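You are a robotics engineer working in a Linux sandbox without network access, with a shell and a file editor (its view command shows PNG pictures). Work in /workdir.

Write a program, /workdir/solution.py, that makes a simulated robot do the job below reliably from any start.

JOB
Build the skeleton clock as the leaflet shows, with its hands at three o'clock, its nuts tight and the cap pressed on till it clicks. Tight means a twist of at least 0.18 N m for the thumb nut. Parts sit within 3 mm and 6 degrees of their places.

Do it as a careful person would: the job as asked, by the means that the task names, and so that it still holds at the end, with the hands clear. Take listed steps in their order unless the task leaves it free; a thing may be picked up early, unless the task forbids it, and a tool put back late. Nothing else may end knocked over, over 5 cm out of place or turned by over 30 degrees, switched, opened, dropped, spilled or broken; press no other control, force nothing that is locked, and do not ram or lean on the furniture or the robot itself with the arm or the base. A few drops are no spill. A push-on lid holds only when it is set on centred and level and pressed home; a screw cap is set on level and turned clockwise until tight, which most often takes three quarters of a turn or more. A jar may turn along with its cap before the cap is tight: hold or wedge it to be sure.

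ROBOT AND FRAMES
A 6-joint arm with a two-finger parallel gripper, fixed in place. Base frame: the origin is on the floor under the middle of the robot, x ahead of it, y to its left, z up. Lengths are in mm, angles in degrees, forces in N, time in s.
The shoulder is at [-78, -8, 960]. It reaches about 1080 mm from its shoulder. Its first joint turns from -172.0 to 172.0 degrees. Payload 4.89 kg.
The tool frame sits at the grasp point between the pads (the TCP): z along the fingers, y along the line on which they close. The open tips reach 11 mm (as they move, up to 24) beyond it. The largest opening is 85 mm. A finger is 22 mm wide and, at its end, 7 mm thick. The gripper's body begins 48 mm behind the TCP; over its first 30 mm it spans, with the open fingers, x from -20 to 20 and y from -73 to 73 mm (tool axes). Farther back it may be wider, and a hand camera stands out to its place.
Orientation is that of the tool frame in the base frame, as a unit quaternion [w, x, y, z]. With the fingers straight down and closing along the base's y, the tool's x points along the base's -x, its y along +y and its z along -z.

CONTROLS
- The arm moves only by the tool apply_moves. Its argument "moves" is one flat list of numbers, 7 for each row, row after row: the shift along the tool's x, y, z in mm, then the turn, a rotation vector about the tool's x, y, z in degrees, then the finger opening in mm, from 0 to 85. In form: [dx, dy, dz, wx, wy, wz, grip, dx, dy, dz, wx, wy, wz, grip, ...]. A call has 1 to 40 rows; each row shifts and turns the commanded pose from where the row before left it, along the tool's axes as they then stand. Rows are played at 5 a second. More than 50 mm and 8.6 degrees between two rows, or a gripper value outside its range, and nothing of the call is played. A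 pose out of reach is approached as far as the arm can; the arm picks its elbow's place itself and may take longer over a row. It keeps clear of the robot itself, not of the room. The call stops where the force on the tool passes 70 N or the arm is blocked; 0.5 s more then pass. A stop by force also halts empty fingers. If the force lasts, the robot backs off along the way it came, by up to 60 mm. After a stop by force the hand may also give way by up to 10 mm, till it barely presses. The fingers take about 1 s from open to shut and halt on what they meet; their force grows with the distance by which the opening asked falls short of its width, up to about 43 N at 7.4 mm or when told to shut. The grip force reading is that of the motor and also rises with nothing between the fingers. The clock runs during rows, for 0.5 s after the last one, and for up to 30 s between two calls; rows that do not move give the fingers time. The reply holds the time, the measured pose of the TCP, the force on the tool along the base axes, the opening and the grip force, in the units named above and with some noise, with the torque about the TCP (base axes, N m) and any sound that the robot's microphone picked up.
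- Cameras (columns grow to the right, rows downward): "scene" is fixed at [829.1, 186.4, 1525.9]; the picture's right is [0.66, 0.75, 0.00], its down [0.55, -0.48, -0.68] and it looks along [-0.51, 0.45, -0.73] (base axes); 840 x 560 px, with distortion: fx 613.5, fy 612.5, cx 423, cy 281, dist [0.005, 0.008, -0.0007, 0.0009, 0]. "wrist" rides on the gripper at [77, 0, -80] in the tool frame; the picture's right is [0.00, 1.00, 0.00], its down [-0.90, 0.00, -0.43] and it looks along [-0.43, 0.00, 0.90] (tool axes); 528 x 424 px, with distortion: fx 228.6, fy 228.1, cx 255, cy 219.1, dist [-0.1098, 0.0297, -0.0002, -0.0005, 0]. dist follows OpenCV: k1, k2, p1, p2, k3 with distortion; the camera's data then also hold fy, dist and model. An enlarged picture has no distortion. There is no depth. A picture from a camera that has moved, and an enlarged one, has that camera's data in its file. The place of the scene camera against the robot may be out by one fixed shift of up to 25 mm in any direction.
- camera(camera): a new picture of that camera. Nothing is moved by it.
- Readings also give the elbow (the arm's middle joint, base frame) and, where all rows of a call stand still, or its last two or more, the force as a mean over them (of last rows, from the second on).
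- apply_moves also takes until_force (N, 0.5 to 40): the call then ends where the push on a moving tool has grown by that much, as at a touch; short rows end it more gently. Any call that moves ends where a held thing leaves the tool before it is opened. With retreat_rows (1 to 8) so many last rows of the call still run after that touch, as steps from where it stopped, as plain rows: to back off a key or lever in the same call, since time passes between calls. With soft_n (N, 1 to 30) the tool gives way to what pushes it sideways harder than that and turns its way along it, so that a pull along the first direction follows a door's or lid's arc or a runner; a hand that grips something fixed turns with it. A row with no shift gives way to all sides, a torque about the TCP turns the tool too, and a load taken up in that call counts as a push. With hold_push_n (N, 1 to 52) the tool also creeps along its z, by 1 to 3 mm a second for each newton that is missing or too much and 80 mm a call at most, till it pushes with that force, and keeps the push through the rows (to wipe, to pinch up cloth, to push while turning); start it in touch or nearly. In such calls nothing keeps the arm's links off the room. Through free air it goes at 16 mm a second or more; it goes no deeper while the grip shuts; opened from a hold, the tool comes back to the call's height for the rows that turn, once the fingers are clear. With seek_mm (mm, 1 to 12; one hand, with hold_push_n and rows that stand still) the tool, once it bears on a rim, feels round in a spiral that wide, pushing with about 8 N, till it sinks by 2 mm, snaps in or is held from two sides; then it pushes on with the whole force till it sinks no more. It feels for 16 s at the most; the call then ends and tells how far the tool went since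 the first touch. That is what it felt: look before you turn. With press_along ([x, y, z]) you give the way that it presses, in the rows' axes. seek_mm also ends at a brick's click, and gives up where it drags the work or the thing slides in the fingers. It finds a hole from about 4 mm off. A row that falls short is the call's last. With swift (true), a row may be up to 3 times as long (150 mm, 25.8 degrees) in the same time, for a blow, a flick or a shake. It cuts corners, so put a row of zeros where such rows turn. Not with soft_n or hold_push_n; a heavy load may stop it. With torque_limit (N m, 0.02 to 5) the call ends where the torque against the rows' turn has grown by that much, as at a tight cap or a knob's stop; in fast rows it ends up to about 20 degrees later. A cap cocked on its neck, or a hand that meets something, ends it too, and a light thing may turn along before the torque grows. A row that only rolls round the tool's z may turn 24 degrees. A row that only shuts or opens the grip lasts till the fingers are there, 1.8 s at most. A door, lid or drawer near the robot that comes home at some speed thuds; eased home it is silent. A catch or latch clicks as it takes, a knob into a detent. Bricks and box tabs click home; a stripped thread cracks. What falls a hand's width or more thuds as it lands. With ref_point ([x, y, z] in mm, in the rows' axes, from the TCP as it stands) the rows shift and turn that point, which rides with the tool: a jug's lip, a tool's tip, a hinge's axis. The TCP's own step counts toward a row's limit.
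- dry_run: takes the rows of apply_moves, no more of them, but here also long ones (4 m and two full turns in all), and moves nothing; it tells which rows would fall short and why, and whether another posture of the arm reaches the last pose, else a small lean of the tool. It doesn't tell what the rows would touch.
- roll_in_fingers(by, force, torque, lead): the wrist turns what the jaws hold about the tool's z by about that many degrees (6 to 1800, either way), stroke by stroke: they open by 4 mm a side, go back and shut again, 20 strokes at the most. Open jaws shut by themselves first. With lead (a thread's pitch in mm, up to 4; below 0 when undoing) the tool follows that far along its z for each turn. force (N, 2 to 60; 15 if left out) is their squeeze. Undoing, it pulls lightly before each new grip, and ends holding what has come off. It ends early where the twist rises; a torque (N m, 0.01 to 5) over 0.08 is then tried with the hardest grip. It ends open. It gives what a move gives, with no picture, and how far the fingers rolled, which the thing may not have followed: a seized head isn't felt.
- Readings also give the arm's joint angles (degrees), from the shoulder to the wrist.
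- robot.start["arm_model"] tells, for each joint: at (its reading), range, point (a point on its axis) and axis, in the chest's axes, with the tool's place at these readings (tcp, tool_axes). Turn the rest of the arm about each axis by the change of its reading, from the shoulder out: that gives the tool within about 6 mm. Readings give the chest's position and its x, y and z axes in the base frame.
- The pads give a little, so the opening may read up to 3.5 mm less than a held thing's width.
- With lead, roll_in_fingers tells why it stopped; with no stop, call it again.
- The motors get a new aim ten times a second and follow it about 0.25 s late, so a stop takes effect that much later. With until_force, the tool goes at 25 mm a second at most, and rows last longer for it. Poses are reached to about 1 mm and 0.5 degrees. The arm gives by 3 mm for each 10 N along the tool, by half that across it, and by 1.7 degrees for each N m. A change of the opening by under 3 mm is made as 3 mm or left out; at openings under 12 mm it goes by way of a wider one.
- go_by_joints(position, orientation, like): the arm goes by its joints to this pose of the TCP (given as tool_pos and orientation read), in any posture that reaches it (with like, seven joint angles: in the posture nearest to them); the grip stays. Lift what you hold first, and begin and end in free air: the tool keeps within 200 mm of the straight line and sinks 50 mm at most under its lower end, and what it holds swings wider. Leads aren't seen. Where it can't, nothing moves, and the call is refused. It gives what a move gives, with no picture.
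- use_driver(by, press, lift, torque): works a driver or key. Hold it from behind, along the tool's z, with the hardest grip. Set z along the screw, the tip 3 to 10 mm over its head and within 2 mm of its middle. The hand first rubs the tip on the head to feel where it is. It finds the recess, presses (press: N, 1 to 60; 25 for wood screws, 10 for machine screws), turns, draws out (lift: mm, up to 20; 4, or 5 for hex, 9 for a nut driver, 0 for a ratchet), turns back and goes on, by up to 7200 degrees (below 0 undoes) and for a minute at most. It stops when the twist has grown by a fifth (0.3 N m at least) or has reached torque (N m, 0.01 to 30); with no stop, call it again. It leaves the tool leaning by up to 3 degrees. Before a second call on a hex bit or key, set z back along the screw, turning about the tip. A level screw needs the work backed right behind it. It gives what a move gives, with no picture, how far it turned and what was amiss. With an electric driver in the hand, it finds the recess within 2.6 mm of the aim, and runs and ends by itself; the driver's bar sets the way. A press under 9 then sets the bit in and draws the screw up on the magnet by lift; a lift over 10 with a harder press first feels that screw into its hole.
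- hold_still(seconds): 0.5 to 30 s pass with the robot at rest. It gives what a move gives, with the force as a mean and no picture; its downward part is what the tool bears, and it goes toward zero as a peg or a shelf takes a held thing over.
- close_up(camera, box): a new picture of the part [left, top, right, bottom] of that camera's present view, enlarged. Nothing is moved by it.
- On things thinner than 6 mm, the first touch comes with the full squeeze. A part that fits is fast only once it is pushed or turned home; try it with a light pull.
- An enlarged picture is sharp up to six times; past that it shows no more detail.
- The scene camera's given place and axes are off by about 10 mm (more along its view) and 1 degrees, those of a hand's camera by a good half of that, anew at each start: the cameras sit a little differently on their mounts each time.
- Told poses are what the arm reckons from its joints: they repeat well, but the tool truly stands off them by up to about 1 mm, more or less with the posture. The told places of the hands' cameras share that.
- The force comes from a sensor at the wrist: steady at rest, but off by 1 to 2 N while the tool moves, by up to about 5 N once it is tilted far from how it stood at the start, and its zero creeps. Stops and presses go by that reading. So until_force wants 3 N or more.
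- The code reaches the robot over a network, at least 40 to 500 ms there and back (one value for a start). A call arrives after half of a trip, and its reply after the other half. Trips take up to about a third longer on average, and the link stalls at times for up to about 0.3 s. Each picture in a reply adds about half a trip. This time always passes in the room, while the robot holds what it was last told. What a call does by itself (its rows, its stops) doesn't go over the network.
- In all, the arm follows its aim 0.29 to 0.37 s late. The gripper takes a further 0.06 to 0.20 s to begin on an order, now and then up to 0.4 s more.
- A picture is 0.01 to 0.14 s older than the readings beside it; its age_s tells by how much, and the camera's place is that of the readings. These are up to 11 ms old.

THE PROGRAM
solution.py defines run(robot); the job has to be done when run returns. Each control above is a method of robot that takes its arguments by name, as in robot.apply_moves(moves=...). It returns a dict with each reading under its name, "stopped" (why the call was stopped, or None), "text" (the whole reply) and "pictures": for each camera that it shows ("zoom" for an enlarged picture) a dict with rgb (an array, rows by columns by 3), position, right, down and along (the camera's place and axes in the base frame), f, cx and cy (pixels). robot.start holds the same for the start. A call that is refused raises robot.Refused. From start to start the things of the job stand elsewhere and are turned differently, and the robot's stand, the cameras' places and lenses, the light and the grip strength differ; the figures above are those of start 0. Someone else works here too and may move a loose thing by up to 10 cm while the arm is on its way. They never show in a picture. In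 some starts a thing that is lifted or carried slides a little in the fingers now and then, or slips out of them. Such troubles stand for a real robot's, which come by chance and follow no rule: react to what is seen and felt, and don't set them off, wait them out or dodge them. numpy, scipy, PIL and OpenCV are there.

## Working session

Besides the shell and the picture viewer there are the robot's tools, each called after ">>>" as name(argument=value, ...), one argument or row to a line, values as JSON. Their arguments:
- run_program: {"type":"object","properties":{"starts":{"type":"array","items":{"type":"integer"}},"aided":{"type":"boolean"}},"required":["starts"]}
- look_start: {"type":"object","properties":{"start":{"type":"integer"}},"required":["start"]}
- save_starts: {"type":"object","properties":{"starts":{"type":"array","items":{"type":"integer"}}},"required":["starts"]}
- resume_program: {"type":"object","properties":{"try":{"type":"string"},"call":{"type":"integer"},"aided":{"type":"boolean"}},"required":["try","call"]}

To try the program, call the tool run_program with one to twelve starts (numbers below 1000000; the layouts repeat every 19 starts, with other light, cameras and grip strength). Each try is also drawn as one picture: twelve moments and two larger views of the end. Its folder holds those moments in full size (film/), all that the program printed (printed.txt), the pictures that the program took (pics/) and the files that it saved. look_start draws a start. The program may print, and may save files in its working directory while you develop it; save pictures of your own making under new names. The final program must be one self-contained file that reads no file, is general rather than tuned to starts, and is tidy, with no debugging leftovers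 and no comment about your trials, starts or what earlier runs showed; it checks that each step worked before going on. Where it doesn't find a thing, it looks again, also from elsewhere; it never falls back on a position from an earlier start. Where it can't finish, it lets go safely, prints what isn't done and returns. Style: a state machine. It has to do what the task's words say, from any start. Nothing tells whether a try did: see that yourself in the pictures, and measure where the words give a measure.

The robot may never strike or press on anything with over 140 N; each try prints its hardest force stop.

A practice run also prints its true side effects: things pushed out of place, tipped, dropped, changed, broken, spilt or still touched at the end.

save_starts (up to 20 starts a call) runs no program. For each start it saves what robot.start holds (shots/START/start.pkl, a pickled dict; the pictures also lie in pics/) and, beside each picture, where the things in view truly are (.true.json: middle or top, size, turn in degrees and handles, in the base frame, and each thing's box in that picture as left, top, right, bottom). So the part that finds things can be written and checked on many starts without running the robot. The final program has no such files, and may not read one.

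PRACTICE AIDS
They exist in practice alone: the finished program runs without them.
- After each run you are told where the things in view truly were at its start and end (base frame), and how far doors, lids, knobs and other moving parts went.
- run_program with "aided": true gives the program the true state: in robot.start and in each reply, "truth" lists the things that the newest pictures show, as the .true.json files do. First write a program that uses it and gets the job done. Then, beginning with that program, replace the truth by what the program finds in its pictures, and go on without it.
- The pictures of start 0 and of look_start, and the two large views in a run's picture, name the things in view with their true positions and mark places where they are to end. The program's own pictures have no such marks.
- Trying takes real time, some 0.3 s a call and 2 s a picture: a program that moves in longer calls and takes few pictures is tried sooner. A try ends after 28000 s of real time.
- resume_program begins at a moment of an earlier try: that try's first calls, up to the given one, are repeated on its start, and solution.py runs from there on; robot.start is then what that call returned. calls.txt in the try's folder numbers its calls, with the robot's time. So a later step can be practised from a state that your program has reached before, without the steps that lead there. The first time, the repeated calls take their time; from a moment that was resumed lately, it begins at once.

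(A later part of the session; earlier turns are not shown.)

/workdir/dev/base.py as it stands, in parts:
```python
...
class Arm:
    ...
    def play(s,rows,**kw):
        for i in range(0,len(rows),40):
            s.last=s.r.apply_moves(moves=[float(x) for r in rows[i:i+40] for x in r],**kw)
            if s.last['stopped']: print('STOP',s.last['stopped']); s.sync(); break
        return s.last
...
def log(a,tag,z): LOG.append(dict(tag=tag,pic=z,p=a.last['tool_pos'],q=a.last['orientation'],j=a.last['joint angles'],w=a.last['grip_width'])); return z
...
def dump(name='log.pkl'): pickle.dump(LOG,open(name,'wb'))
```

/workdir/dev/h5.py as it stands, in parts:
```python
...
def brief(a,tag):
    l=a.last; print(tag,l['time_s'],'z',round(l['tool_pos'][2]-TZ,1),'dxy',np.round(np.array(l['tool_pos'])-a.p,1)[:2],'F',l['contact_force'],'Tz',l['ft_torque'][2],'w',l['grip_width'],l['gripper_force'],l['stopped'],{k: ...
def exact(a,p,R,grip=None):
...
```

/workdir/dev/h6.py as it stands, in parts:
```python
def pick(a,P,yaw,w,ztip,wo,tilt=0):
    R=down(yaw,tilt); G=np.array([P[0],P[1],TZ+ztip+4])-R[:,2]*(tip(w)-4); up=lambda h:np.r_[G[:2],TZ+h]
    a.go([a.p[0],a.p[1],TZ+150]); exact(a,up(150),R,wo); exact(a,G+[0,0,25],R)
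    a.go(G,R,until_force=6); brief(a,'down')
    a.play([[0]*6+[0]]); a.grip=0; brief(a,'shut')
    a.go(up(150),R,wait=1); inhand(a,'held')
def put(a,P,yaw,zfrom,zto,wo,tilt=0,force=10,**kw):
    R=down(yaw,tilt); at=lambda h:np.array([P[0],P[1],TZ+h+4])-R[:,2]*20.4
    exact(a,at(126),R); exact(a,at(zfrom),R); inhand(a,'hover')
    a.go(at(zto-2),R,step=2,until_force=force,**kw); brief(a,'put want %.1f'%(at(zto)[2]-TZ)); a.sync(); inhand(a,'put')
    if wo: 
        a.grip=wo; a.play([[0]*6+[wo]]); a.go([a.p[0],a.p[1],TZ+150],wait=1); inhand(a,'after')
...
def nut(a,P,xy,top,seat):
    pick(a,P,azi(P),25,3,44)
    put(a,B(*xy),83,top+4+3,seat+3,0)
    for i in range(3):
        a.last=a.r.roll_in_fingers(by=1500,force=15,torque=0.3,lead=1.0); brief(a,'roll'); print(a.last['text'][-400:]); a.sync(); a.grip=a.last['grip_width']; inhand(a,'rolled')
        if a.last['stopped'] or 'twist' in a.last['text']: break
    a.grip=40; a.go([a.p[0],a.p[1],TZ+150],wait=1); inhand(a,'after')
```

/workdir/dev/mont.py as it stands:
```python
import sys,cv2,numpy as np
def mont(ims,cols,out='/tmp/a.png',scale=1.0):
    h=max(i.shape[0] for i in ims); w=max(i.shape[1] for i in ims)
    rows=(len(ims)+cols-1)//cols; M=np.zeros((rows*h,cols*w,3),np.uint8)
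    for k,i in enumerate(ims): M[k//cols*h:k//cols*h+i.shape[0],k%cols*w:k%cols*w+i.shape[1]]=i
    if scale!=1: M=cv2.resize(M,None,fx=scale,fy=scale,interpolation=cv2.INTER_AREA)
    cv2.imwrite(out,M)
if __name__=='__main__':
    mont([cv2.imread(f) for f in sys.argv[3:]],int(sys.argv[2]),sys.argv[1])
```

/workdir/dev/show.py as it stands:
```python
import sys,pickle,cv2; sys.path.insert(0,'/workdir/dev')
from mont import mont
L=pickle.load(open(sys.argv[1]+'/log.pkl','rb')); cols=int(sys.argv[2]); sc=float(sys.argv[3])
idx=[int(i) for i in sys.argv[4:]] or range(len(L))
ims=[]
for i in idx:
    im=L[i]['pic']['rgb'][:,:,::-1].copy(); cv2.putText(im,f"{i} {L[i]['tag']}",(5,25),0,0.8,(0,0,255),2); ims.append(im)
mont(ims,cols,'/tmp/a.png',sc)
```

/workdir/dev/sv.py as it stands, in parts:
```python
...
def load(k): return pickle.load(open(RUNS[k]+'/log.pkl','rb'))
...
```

>>> resume_program(
  try="011_start26",
  call=60,
  aided=true,
)

```text
start 26: the program ran to its end; ended at 343 s after 36 calls; force stops 0; side effects: none; picture: runs/013_start26/film.png
truly, at the start (base frame, mm): clock backboard middle [360.0, 737.0, 790.0], turned -7.0 degrees; copper gear middle [145.0, 600.0, 748.0], turned -110.0 degrees; steel gear middle [62.0, 546.0, 751.0], turned -31.0 degrees; brass gear middle [136.0, 797.0, 769.0], turned -82.0 degrees; steel bridge middle [591.0, 608.0, 755.0], turned -17.0 degrees; clock dial middle [599.0, 744.0, 758.0], turned 71.0 degrees; hour hand middle [148.0, 679.0, 745.0], turned -25.0 degrees; minute hand middle [60.0, 681.0, 745.0], turned 162.0 degrees; clock bell middle [-139.0, 732.0, 750.0], turned 124.0 degrees; thumb nut middle [386.0, 561.0, 747.0], turned 170.0 degrees; thumb nut middle [562.0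, 518.0, 747.0], turned -66.0 degrees; thumb nut middle [722.0, 627.0, 747.0], turned -176.0 degrees; brass cap middle [34.0, 565.0, 747.0], turned 154.0 degrees
truly, at the end (base frame, mm): clock backboard middle [360.0, 737.0, 790.0], turned -7.0 degrees; copper gear middle [338.0, 669.0, 767.0], turned -126.0 degrees; steel gear middle [371.0, 680.0, 770.0], turned -7.0 degrees; brass gear middle [357.0, 713.0, 774.0], turned -83.0 degrees; steel bridge middle [358.0, 713.0, 794.0], turned -7.0 degrees; clock dial middle [358.0, 713.0, 817.0], turned -2.0 degrees; hour hand middle [148.0, 679.0, 745.0], turned -25.0 degrees; minute hand middle [60.0, 681.0, 745.0], turned 162.0 degrees; clock bell middle [-139.0, 732.0, 750.0], turned 124.0 degrees; thumb nut middle [276.0, 721.0, 820.0], turned -162.0 degrees; thumb nut middle [562.0, 518.0, 747.0], turned -66.0 degrees; thumb nut middle [722.0, 627.0, 747.0], turned -176.0 degrees; brass cap middle [34.0, 565.0, 747.0], turned 154.0 degrees; peg board middle [83.0, 810.0, 752.0], turned 10.0 degrees; leaflet middle [426.0, 1043.0, 873.0], turned 3.0 degrees; dial rest middle [615.0, 684.0, 746.0], turned -17.0 degrees
s was asked; the commanded pose now lies on the row's line, as far along as the tool got {'stopped in row 21': "the force on the tool changed by as much as was asked; the commanded pose now lies on the row's line, as far along as the tool got"}
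down 135.9 z 27.3 dxy [-0.1  0.1] F [-0.4, 0.3, 0.0] Tz -0.01 w 44.4 0.0 None {}
shut 137.5 z 27.3 dxy [0.2 0.3] F [-0.5, 0.2, 0.1] Tz -0.01 w 24.8 36.9 None {}
STOP stopped in row 5: the force on the tool changed by as much as was asked; the commanded pose now lies on the row's line, as far along as the tool got
put want 86.4 145.0 z 100.0 dxy [0. 0.] F [0.2, 0.6, 1.6] Tz 0.03 w 24.8 36.9 stopped in row 5: the force on the tool changed by as much as was asked; the commanded pose now lies on the row's line, as far along as the tool got {'stopped in row 5': "the force on the tool changed by as much as was asked; the commanded pose now lies on the row's line, as far along as the tool got"}
roll 211.9 z 99.6 dxy [-0.2  1.1] F [0.0, -0.3, 0.4] Tz 0.0 w 37.6 0.1 None {'fingers rolled': 1070.0, 'strokes': 7}
, 839.3]
orientation: [0.0, 0.685, 0.728, -0.003]
contact_force: [0.0, -0.3, 0.4]
mean force: [-0.24, -0.1, 0.41]
ft_torque: [0.05, -0.01, 0.0]
grip_width: 37.6
gripper_force: 0.1
joint angles: [63.2, 44.5, 0.0, 73.1, 117.2, 89.8, 149.7]
elbow: [188.0, 269.2, 1263.0]
chest position: [-0.1, 0.1, 959.9]
chest axes: [[1.0, 0.0, 0.0], [0.0, 1.0, 0.0], [0.0, 0.0, 1.0]]
fingers rolled: 1070.0
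strokes: 7
roll 276.9 z 100.9 dxy [-0.1 -0.1] F [-0.2, -0.1, 0.0] Tz 0.0 w 37.6 0.0 None {'fingers rolled': 900.0, 'strokes': 6}
840.6]
orientation: [-0.001, 0.685, 0.729, 0.002]
contact_force: [-0.2, -0.1, 0.0]
mean force: [-0.31, 0.13, 0.17]
ft_torque: [0.02, -0.04, 0.0]
grip_width: 37.6
gripper_force: 0.0
joint angles: [63.2, 44.2, 0.0, 73.7, 118.1, 89.9, 149.6]
elbow: [187.1, 267.0, 1265.0]
chest position: [-0.1, 0.1, 959.9]
chest axes: [[1.0, 0.0, 0.0], [0.0, 1.0, 0.0], [0.0, 0.0, 1.0]]
fingers rolled: 900.0
strokes: 6
roll 341.3 z 101.0 dxy [-0.4 -0.2] F [-0.5, 0.4, -0.4] Tz -0.01 w 37.6 0.0 None {'fingers rolled': 900.0, 'strokes': 6}
0.7]
orientation: [0.003, 0.686, 0.727, 0.009]
contact_force: [-0.5, 0.4, -0.4]
mean force: [-0.39, 0.48, -0.3]
ft_torque: [-0.04, -0.09, -0.01]
grip_width: 37.6
gripper_force: 0.0
joint angles: [63.4, 43.9, 0.0, 74.3, 119.1, 90.6, 150.1]
elbow: [186.1, 267.0, 1265.8]
chest position: [-0.1, 0.1, 959.9]
chest axes: [[1.0, 0.0, 0.0], [0.0, 1.0, 0.0], [0.0, 0.0, 1.0]]
fingers rolled: 900.0
strokes: 6
```

```bash
cd /workdir; cut -c1-150 runs/013_start26/printed.txt | head -5; python dev/show.py runs/013_start26 4 0.7 0 1 2 3 4 5 7 10; sed -i "s/l\['stopped'\],{k:v for k,v in l.items() if k not in KNOWN and k!='mean force'})/str(l['stopped'])[:60],{k:v for k,v in l.items() if k not in KNOWN and k!='mean force' and not k.startswith('stopped')})/" dev/h5.py; sed -i "s/print('STOP',s.last\['stopped'\]); //" dev/base.py; sed -i "s/print(a.last\['text'\]\[-400:\]); //" dev/h6.py
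```

```text
down 111.5 z 40.9 dxy [0.1 0.3] F [-0.8, -0.2, -0.2] Tz 0.01 w 35.6 0.1 None {}
shut 113.2 z 41.8 dxy [0.3 0.4] F [0.0, 0.3, 2.7] Tz 0.0 w 20.4 37.3 None {}
STOP stopped in row 21: the force on the tool changed by as much as was asked; the commanded pose now lies on the row's line, as far along as the tool
put want 86.1 124.8 z 100.2 dxy [0. 0.] F [-0.9, 0.9, -1.6] Tz 0.0 w 20.0 36.8 stopped in row 21: the force on the tool changed by as much as was aske
down 135.9 z 27.3 dxy [-0.1  0.1] F [-0.4, 0.3, 0.0] Tz -0.01 w 44.4 0.0 None {}
```

View /tmp/a.png

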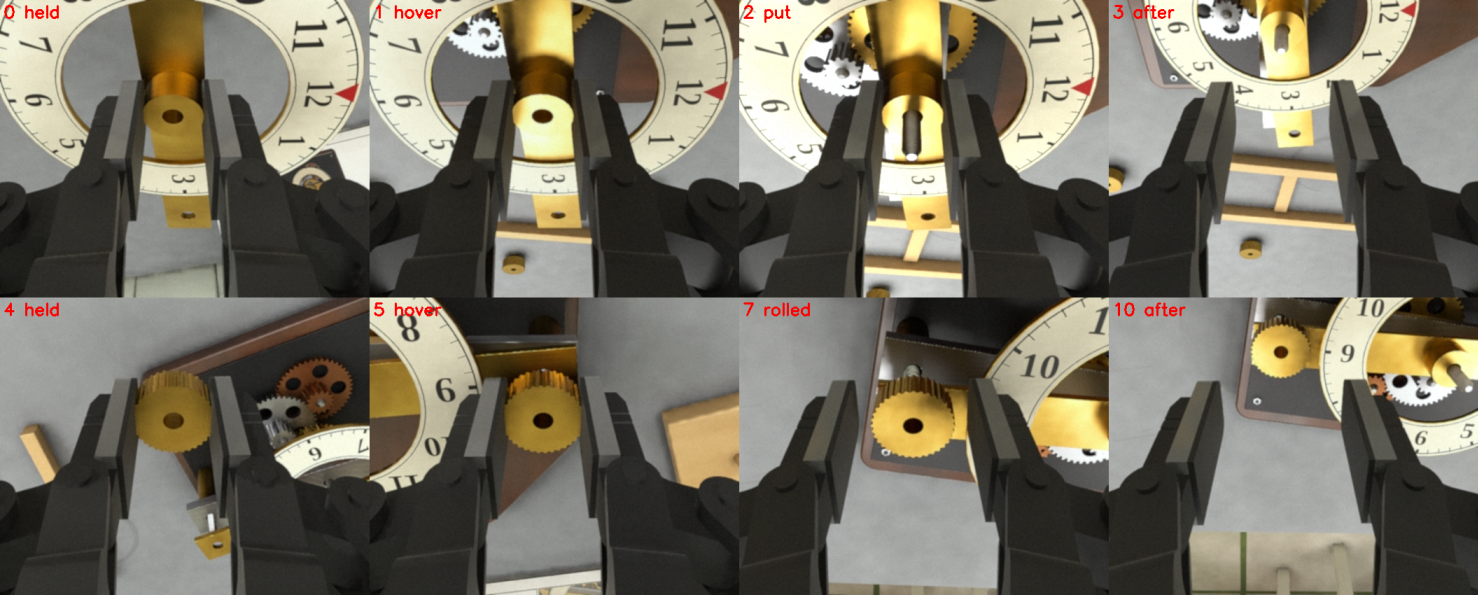

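```bash
cd /workdir; cat > dev/e6.py <<'E'
def run(robot):
    robot.start=robot.hold_still(seconds=0.5); a=Arm(robot); a.grip=40.
    pick(a,[598.5,744],71,20,17,36,10)
    put(a,B(0,0),-12,104+6,56+6,32,10)
    nut(a,[386,561],(-83,0),70,59)
    dump()
E
cat dev/base.py dev/h5.py dev/h6.py dev/e6.py > solution.py
```

```text
(no output)
```

>>> resume_program(
  try="011_start26",
  call=60,
  aided=true,
)

```text
start 26: the program ran to its end; ended at 344 s after 36 calls; force stops 0; side effects: none; picture: runs/014_start26/film.png
truly, at the start (base frame, mm): clock backboard middle [360.0, 737.0, 790.0], turned -7.0 degrees; copper gear middle [145.0, 600.0, 748.0], turned -110.0 degrees; steel gear middle [62.0, 546.0, 751.0], turned -31.0 degrees; brass gear middle [136.0, 797.0, 769.0], turned -82.0 degrees; steel bridge middle [591.0, 608.0, 755.0], turned -17.0 degrees; clock dial middle [599.0, 744.0, 758.0], turned 71.0 degrees; hour hand middle [148.0, 679.0, 745.0], turned -25.0 degrees; minute hand middle [60.0, 681.0, 745.0], turned 162.0 degrees; clock bell middle [-139.0, 732.0, 750.0], turned 124.0 degrees; thumb nut middle [386.0, 561.0, 747.0], turned 170.0 degrees; thumb nut middle [562.0, 518.0, 747.0], turned -66.0 degrees; thumb nut middle [722.0, 627.0, 747.0], turned -176.0 degrees; brass cap middle [34.0, 565.0, 747.0], turned 154.0 degrees
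truly, at the end (base frame, mm): clock backboard middle [360.0, 737.0, 790.0], turned -7.0 degrees; copper gear middle [338.0, 669.0, 767.0], turned -126.0 degrees; steel gear middle [371.0, 680.0, 770.0], turned -7.0 degrees; brass gear middle [357.0, 713.0, 774.0], turned -83.0 degrees; steel bridge middle [358.0, 713.0, 794.0], turned -7.0 degrees; clock dial middle [358.0, 713.0, 817.0], turned -4.0 degrees; hour hand middle [148.0, 679.0, 745.0], turned -25.0 degrees; minute hand middle [60.0, 681.0, 745.0], turned 162.0 degrees; clock bell middle [-139.0, 732.0, 750.0], turned 124.0 degrees; thumb nut middle [275.0, 724.0, 820.0], turned -161.0 degrees; thumb nut middle [562.0, 518.0, 747.0], turned -66.0 degrees; thumb nut middle [722.0, 627.0, 747.0], turned -176.0 degrees; brass cap middle [34.0, 565.0, 747.0], turned 154.0 degrees; peg board middle [83.0, 810.0, 752.0], turned 10.0 degrees; leaflet middle [426.0, 1043.0, 873.0], turned 3.0 degrees; dial rest middle [615.0, 684.0, 746.0], turned -17.0 degrees
down 111.5 z 40.9 dxy [0.1 0.3] F [-0.8, -0.2, -0.2] Tz 0.01 w 35.6 0.1 None {}
shut 113.2 z 41.8 dxy [0.3 0.4] F [0.0, 0.3, 2.7] Tz 0.0 w 20.4 37.3 None {}
put want 86.1 125.2 z 101.3 dxy [0. 0.] F [-1.3, 0.6, -1.5] Tz -0.01 w 19.6 37.1 stopped in row 22: the force on the tool changed by as much  {}
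down 136.2 z 27.4 dxy [-0.3  0. ] F [0.0, 0.9, 0.8] Tz 0.01 w 44.4 0.1 None {}
shut 137.9 z 27.4 dxy [-0.3  0. ] F [-0.2, 0.7, 0.6] Tz 0.0 w 24.8 36.9 None {}
put want 86.4 145.4 z 100.3 dxy [0. 0.] F [0.1, 1.0, 1.0] Tz 0.02 w 24.8 36.9 stopped in row 5: the force on the tool changed by as much a {}
roll 212.3 z 100.8 dxy [0.4 0.1] F [-0.6, 0.2, 0.1] Tz 0.02 w 37.6 0.0 None {'fingers rolled': 1070.0, 'strokes': 7}
roll 277.3 z 101.9 dxy [0.2 0.6] F [-0.6, 0.4, 0.0] Tz 0.01 w 37.6 0.1 None {'fingers rolled': 900.0, 'strokes': 6}
roll 342.0 z 102.6 dxy [-0.6  0.7] F [-0.4, 0.5, 0.3] Tz 0.0 w 37.6 0.0 None {'fingers rolled': 900.0, 'strokes': 6}
```

```bash
cd /workdir; python dev/show.py runs/014_start26 4 0.7 0 1 2 3
```

```text
(no output)
```

View /tmp/a.png

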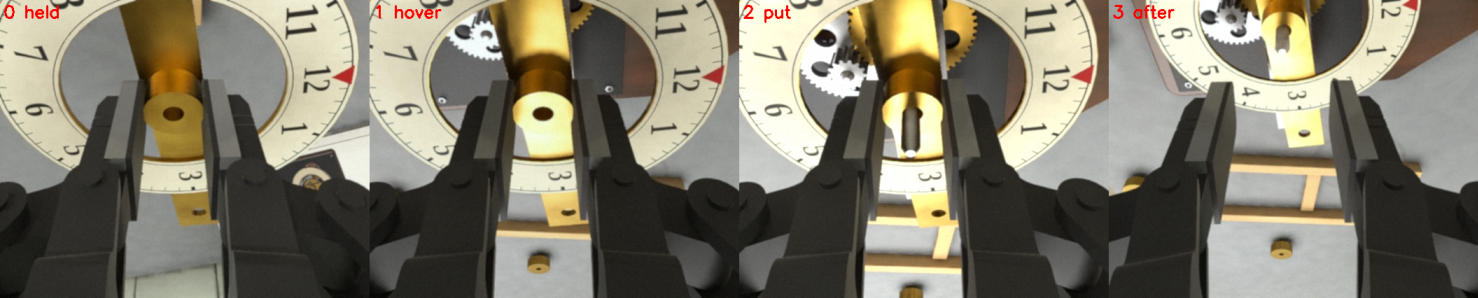

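```bash
cd /workdir; sed -n 58,76p runs/014_start26/calls.txt; cat > dev/e6.py <<'E'
def run(robot):
    robot.start=robot.hold_still(seconds=0.5); a=Arm(robot); a.grip=0.
    put(a,B(0,0),-15,104+6,56+6,32,10)
    nut(a,[386,561],(-83,0),70,59)
    dump()
E
cat dev/base.py dev/h5.py dev/h6.py dev/e6.py > solution.py
```

```text
58 99.3 s close_up
59 101.0 s apply_moves
60 102.6 s apply_moves
61 103.7 s hold_still
62 104.7 s apply_moves
63 108.1 s apply_moves
64 109.7 s apply_moves
65 111.5 s apply_moves
66 113.2 s apply_moves
67 114.8 s apply_moves
68 114.9 s close_up
69 118.6 s apply_moves
70 120.0 s apply_moves
71 120.1 s close_up
72 125.2 s apply_moves
73 125.3 s close_up
74 126.8 s apply_moves
75 128.2 s apply_moves
76 128.3 s close_up
```

>>> resume_program(
  try="014_start26",
  call=68,
  aided=true,
)

```text
start 26: the program ran to its end; ended at 345 s after 29 calls; force stops 0; side effects: none; picture: runs/015_start26/film.png
truly, at the start (base frame, mm): clock backboard middle [360.0, 737.0, 790.0], turned -7.0 degrees; copper gear middle [145.0, 600.0, 748.0], turned -110.0 degrees; steel gear middle [62.0, 546.0, 751.0], turned -31.0 degrees; brass gear middle [136.0, 797.0, 769.0], turned -82.0 degrees; steel bridge middle [591.0, 608.0, 755.0], turned -17.0 degrees; clock dial middle [599.0, 744.0, 758.0], turned 71.0 degrees; hour hand middle [148.0, 679.0, 745.0], turned -25.0 degrees; minute hand middle [60.0, 681.0, 745.0], turned 162.0 degrees; clock bell middle [-139.0, 732.0, 750.0], turned 124.0 degrees; thumb nut middle [386.0, 561.0, 747.0], turned 170.0 degrees; thumb nut middle [562.0, 518.0, 747.0], turned -66.0 degrees; thumb nut middle [722.0, 627.0, 747.0], turned -176.0 degrees; brass cap middle [34.0, 565.0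, 747.0], turned 154.0 degrees
truly, at the end (base frame, mm): clock backboard middle [360.0, 737.0, 790.0], turned -7.0 degrees; copper gear middle [338.0, 669.0, 767.0], turned -126.0 degrees; steel gear middle [371.0, 680.0, 770.0], turned -7.0 degrees; brass gear middle [357.0, 713.0, 774.0], turned -83.0 degrees; steel bridge middle [358.0, 713.0, 794.0], turned -7.0 degrees; clock dial middle [358.0, 713.0, 817.0], turned -10.0 degrees; hour hand middle [148.0, 679.0, 745.0], turned -25.0 degrees; minute hand middle [60.0, 681.0, 745.0], turned 162.0 degrees; clock bell middle [-139.0, 732.0, 750.0], turned 124.0 degrees; thumb nut middle [275.0, 723.0, 820.0], turned -162.0 degrees; thumb nut middle [562.0, 518.0, 747.0], turned -66.0 degrees; thumb nut middle [722.0, 627.0, 747.0], turned -176.0 degrees; brass cap middle [34.0, 565.0, 747.0], turned 154.0 degrees; peg board middle [83.0, 810.0, 752.0], turned 10.0 degrees; leaflet middle [426.0, 1043.0, 873.0], turned 3.0 degrees; dial rest middle [615.0, 684.0, 746.0], turned -17.0 degrees
put want 86.1 126.3 z 100.3 dxy [0. 0.] F [-0.7, 0.6, -1.7] Tz -0.01 w 20.0 36.9 stopped in row 22: the force on the tool changed by as much  {}
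down 137.6 z 27.1 dxy [-0.4  0.3] F [-0.2, 0.8, 0.1] Tz 0.01 w 44.4 0.1 None {}
shut 139.0 z 27.0 dxy [-0.5  0.3] F [0.1, 0.3, 0.5] Tz 0.01 w 24.8 36.4 None {}
put want 86.4 146.5 z 99.7 dxy [0. 0.] F [0.3, 0.3, 0.6] Tz 0.0 w 24.8 37.0 stopped in row 5: the force on the tool changed by as much a {}
roll 213.4 z 99.4 dxy [-1.3 -0.5] F [-0.2, 0.4, -0.1] Tz 0.02 w 37.6 0.0 None {'fingers rolled': 1070.0, 'strokes': 7}
roll 278.4 z 99.6 dxy [0.3 0.7] F [-0.4, 0.1, 0.0] Tz -0.01 w 37.6 0.0 None {'fingers rolled': 900.0, 'strokes': 6}
roll 342.8 z 101.3 dxy [ 0.1 -0.3] F [-0.9, 0.2, 0.1] Tz -0.01 w 36.9 0.1 None {'fingers rolled': 900.0, 'strokes': 6}
```

```bash
cd /workdir; python - <<'E'
import pickle
L=pickle.load(open('runs/005_start0/log.pkl','rb')); print([(i,l['tag']) for i,l in enumerate(L) if i>=46])
p=L[48]['pic']; print({k:v for k,v in p.items() if k!='rgb'})
E
python dev/show.py runs/005_start0 4 0.75 51 52 54 55 57 58 60 61 63 64 69 70 72 73 75 76
```

```text
[(46, 'pillar'), (47, 'pillar'), (48, 'copper gear'), (49, 'copper gear'), (50, 'copper gear'), (51, 'steel gear'), (52, 'steel gear'), (53, 'steel gear'), (54, 'brass gear'), (55, 'brass gear'), (56, 'brass gear'), (57, 'brass cap'), (58, 'brass cap'), (59, 'brass cap'), (60, 'clock bell'), (61, 'clock bell'), (62, 'clock bell'), (63, 'minute hand'), (64, 'minute hand'), (65, 'minute hand'), (66, 'hour hand'), (67, 'hour hand'), (68, 'hour hand'), (69, 'thumb nut'), (70, 'thumb nut'), (71, 'thumb nut'), (72, 'clock dial'), (73, 'clock dial'), (74, 'clock dial'), (75, 'bridge'), (76, 'bridge'), (77, 'grip'), (78, 'grip'), (79, 'grip'), (80, 'grip'), (81, 'grip')]
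{'position': array([179.5, 699.1, 896.6]), 'right': array([-4.964e-01, -8.681e-01,  4.000e-04]), 'down': array([-0.7821,  0.4473,  0.4338]), 'along': array([-0.3768,  0.2151, -0.901 ]), 'f': 787.9, 'cx': 264.2, 'cy': 606.4, 'age_s': 0.037}
```

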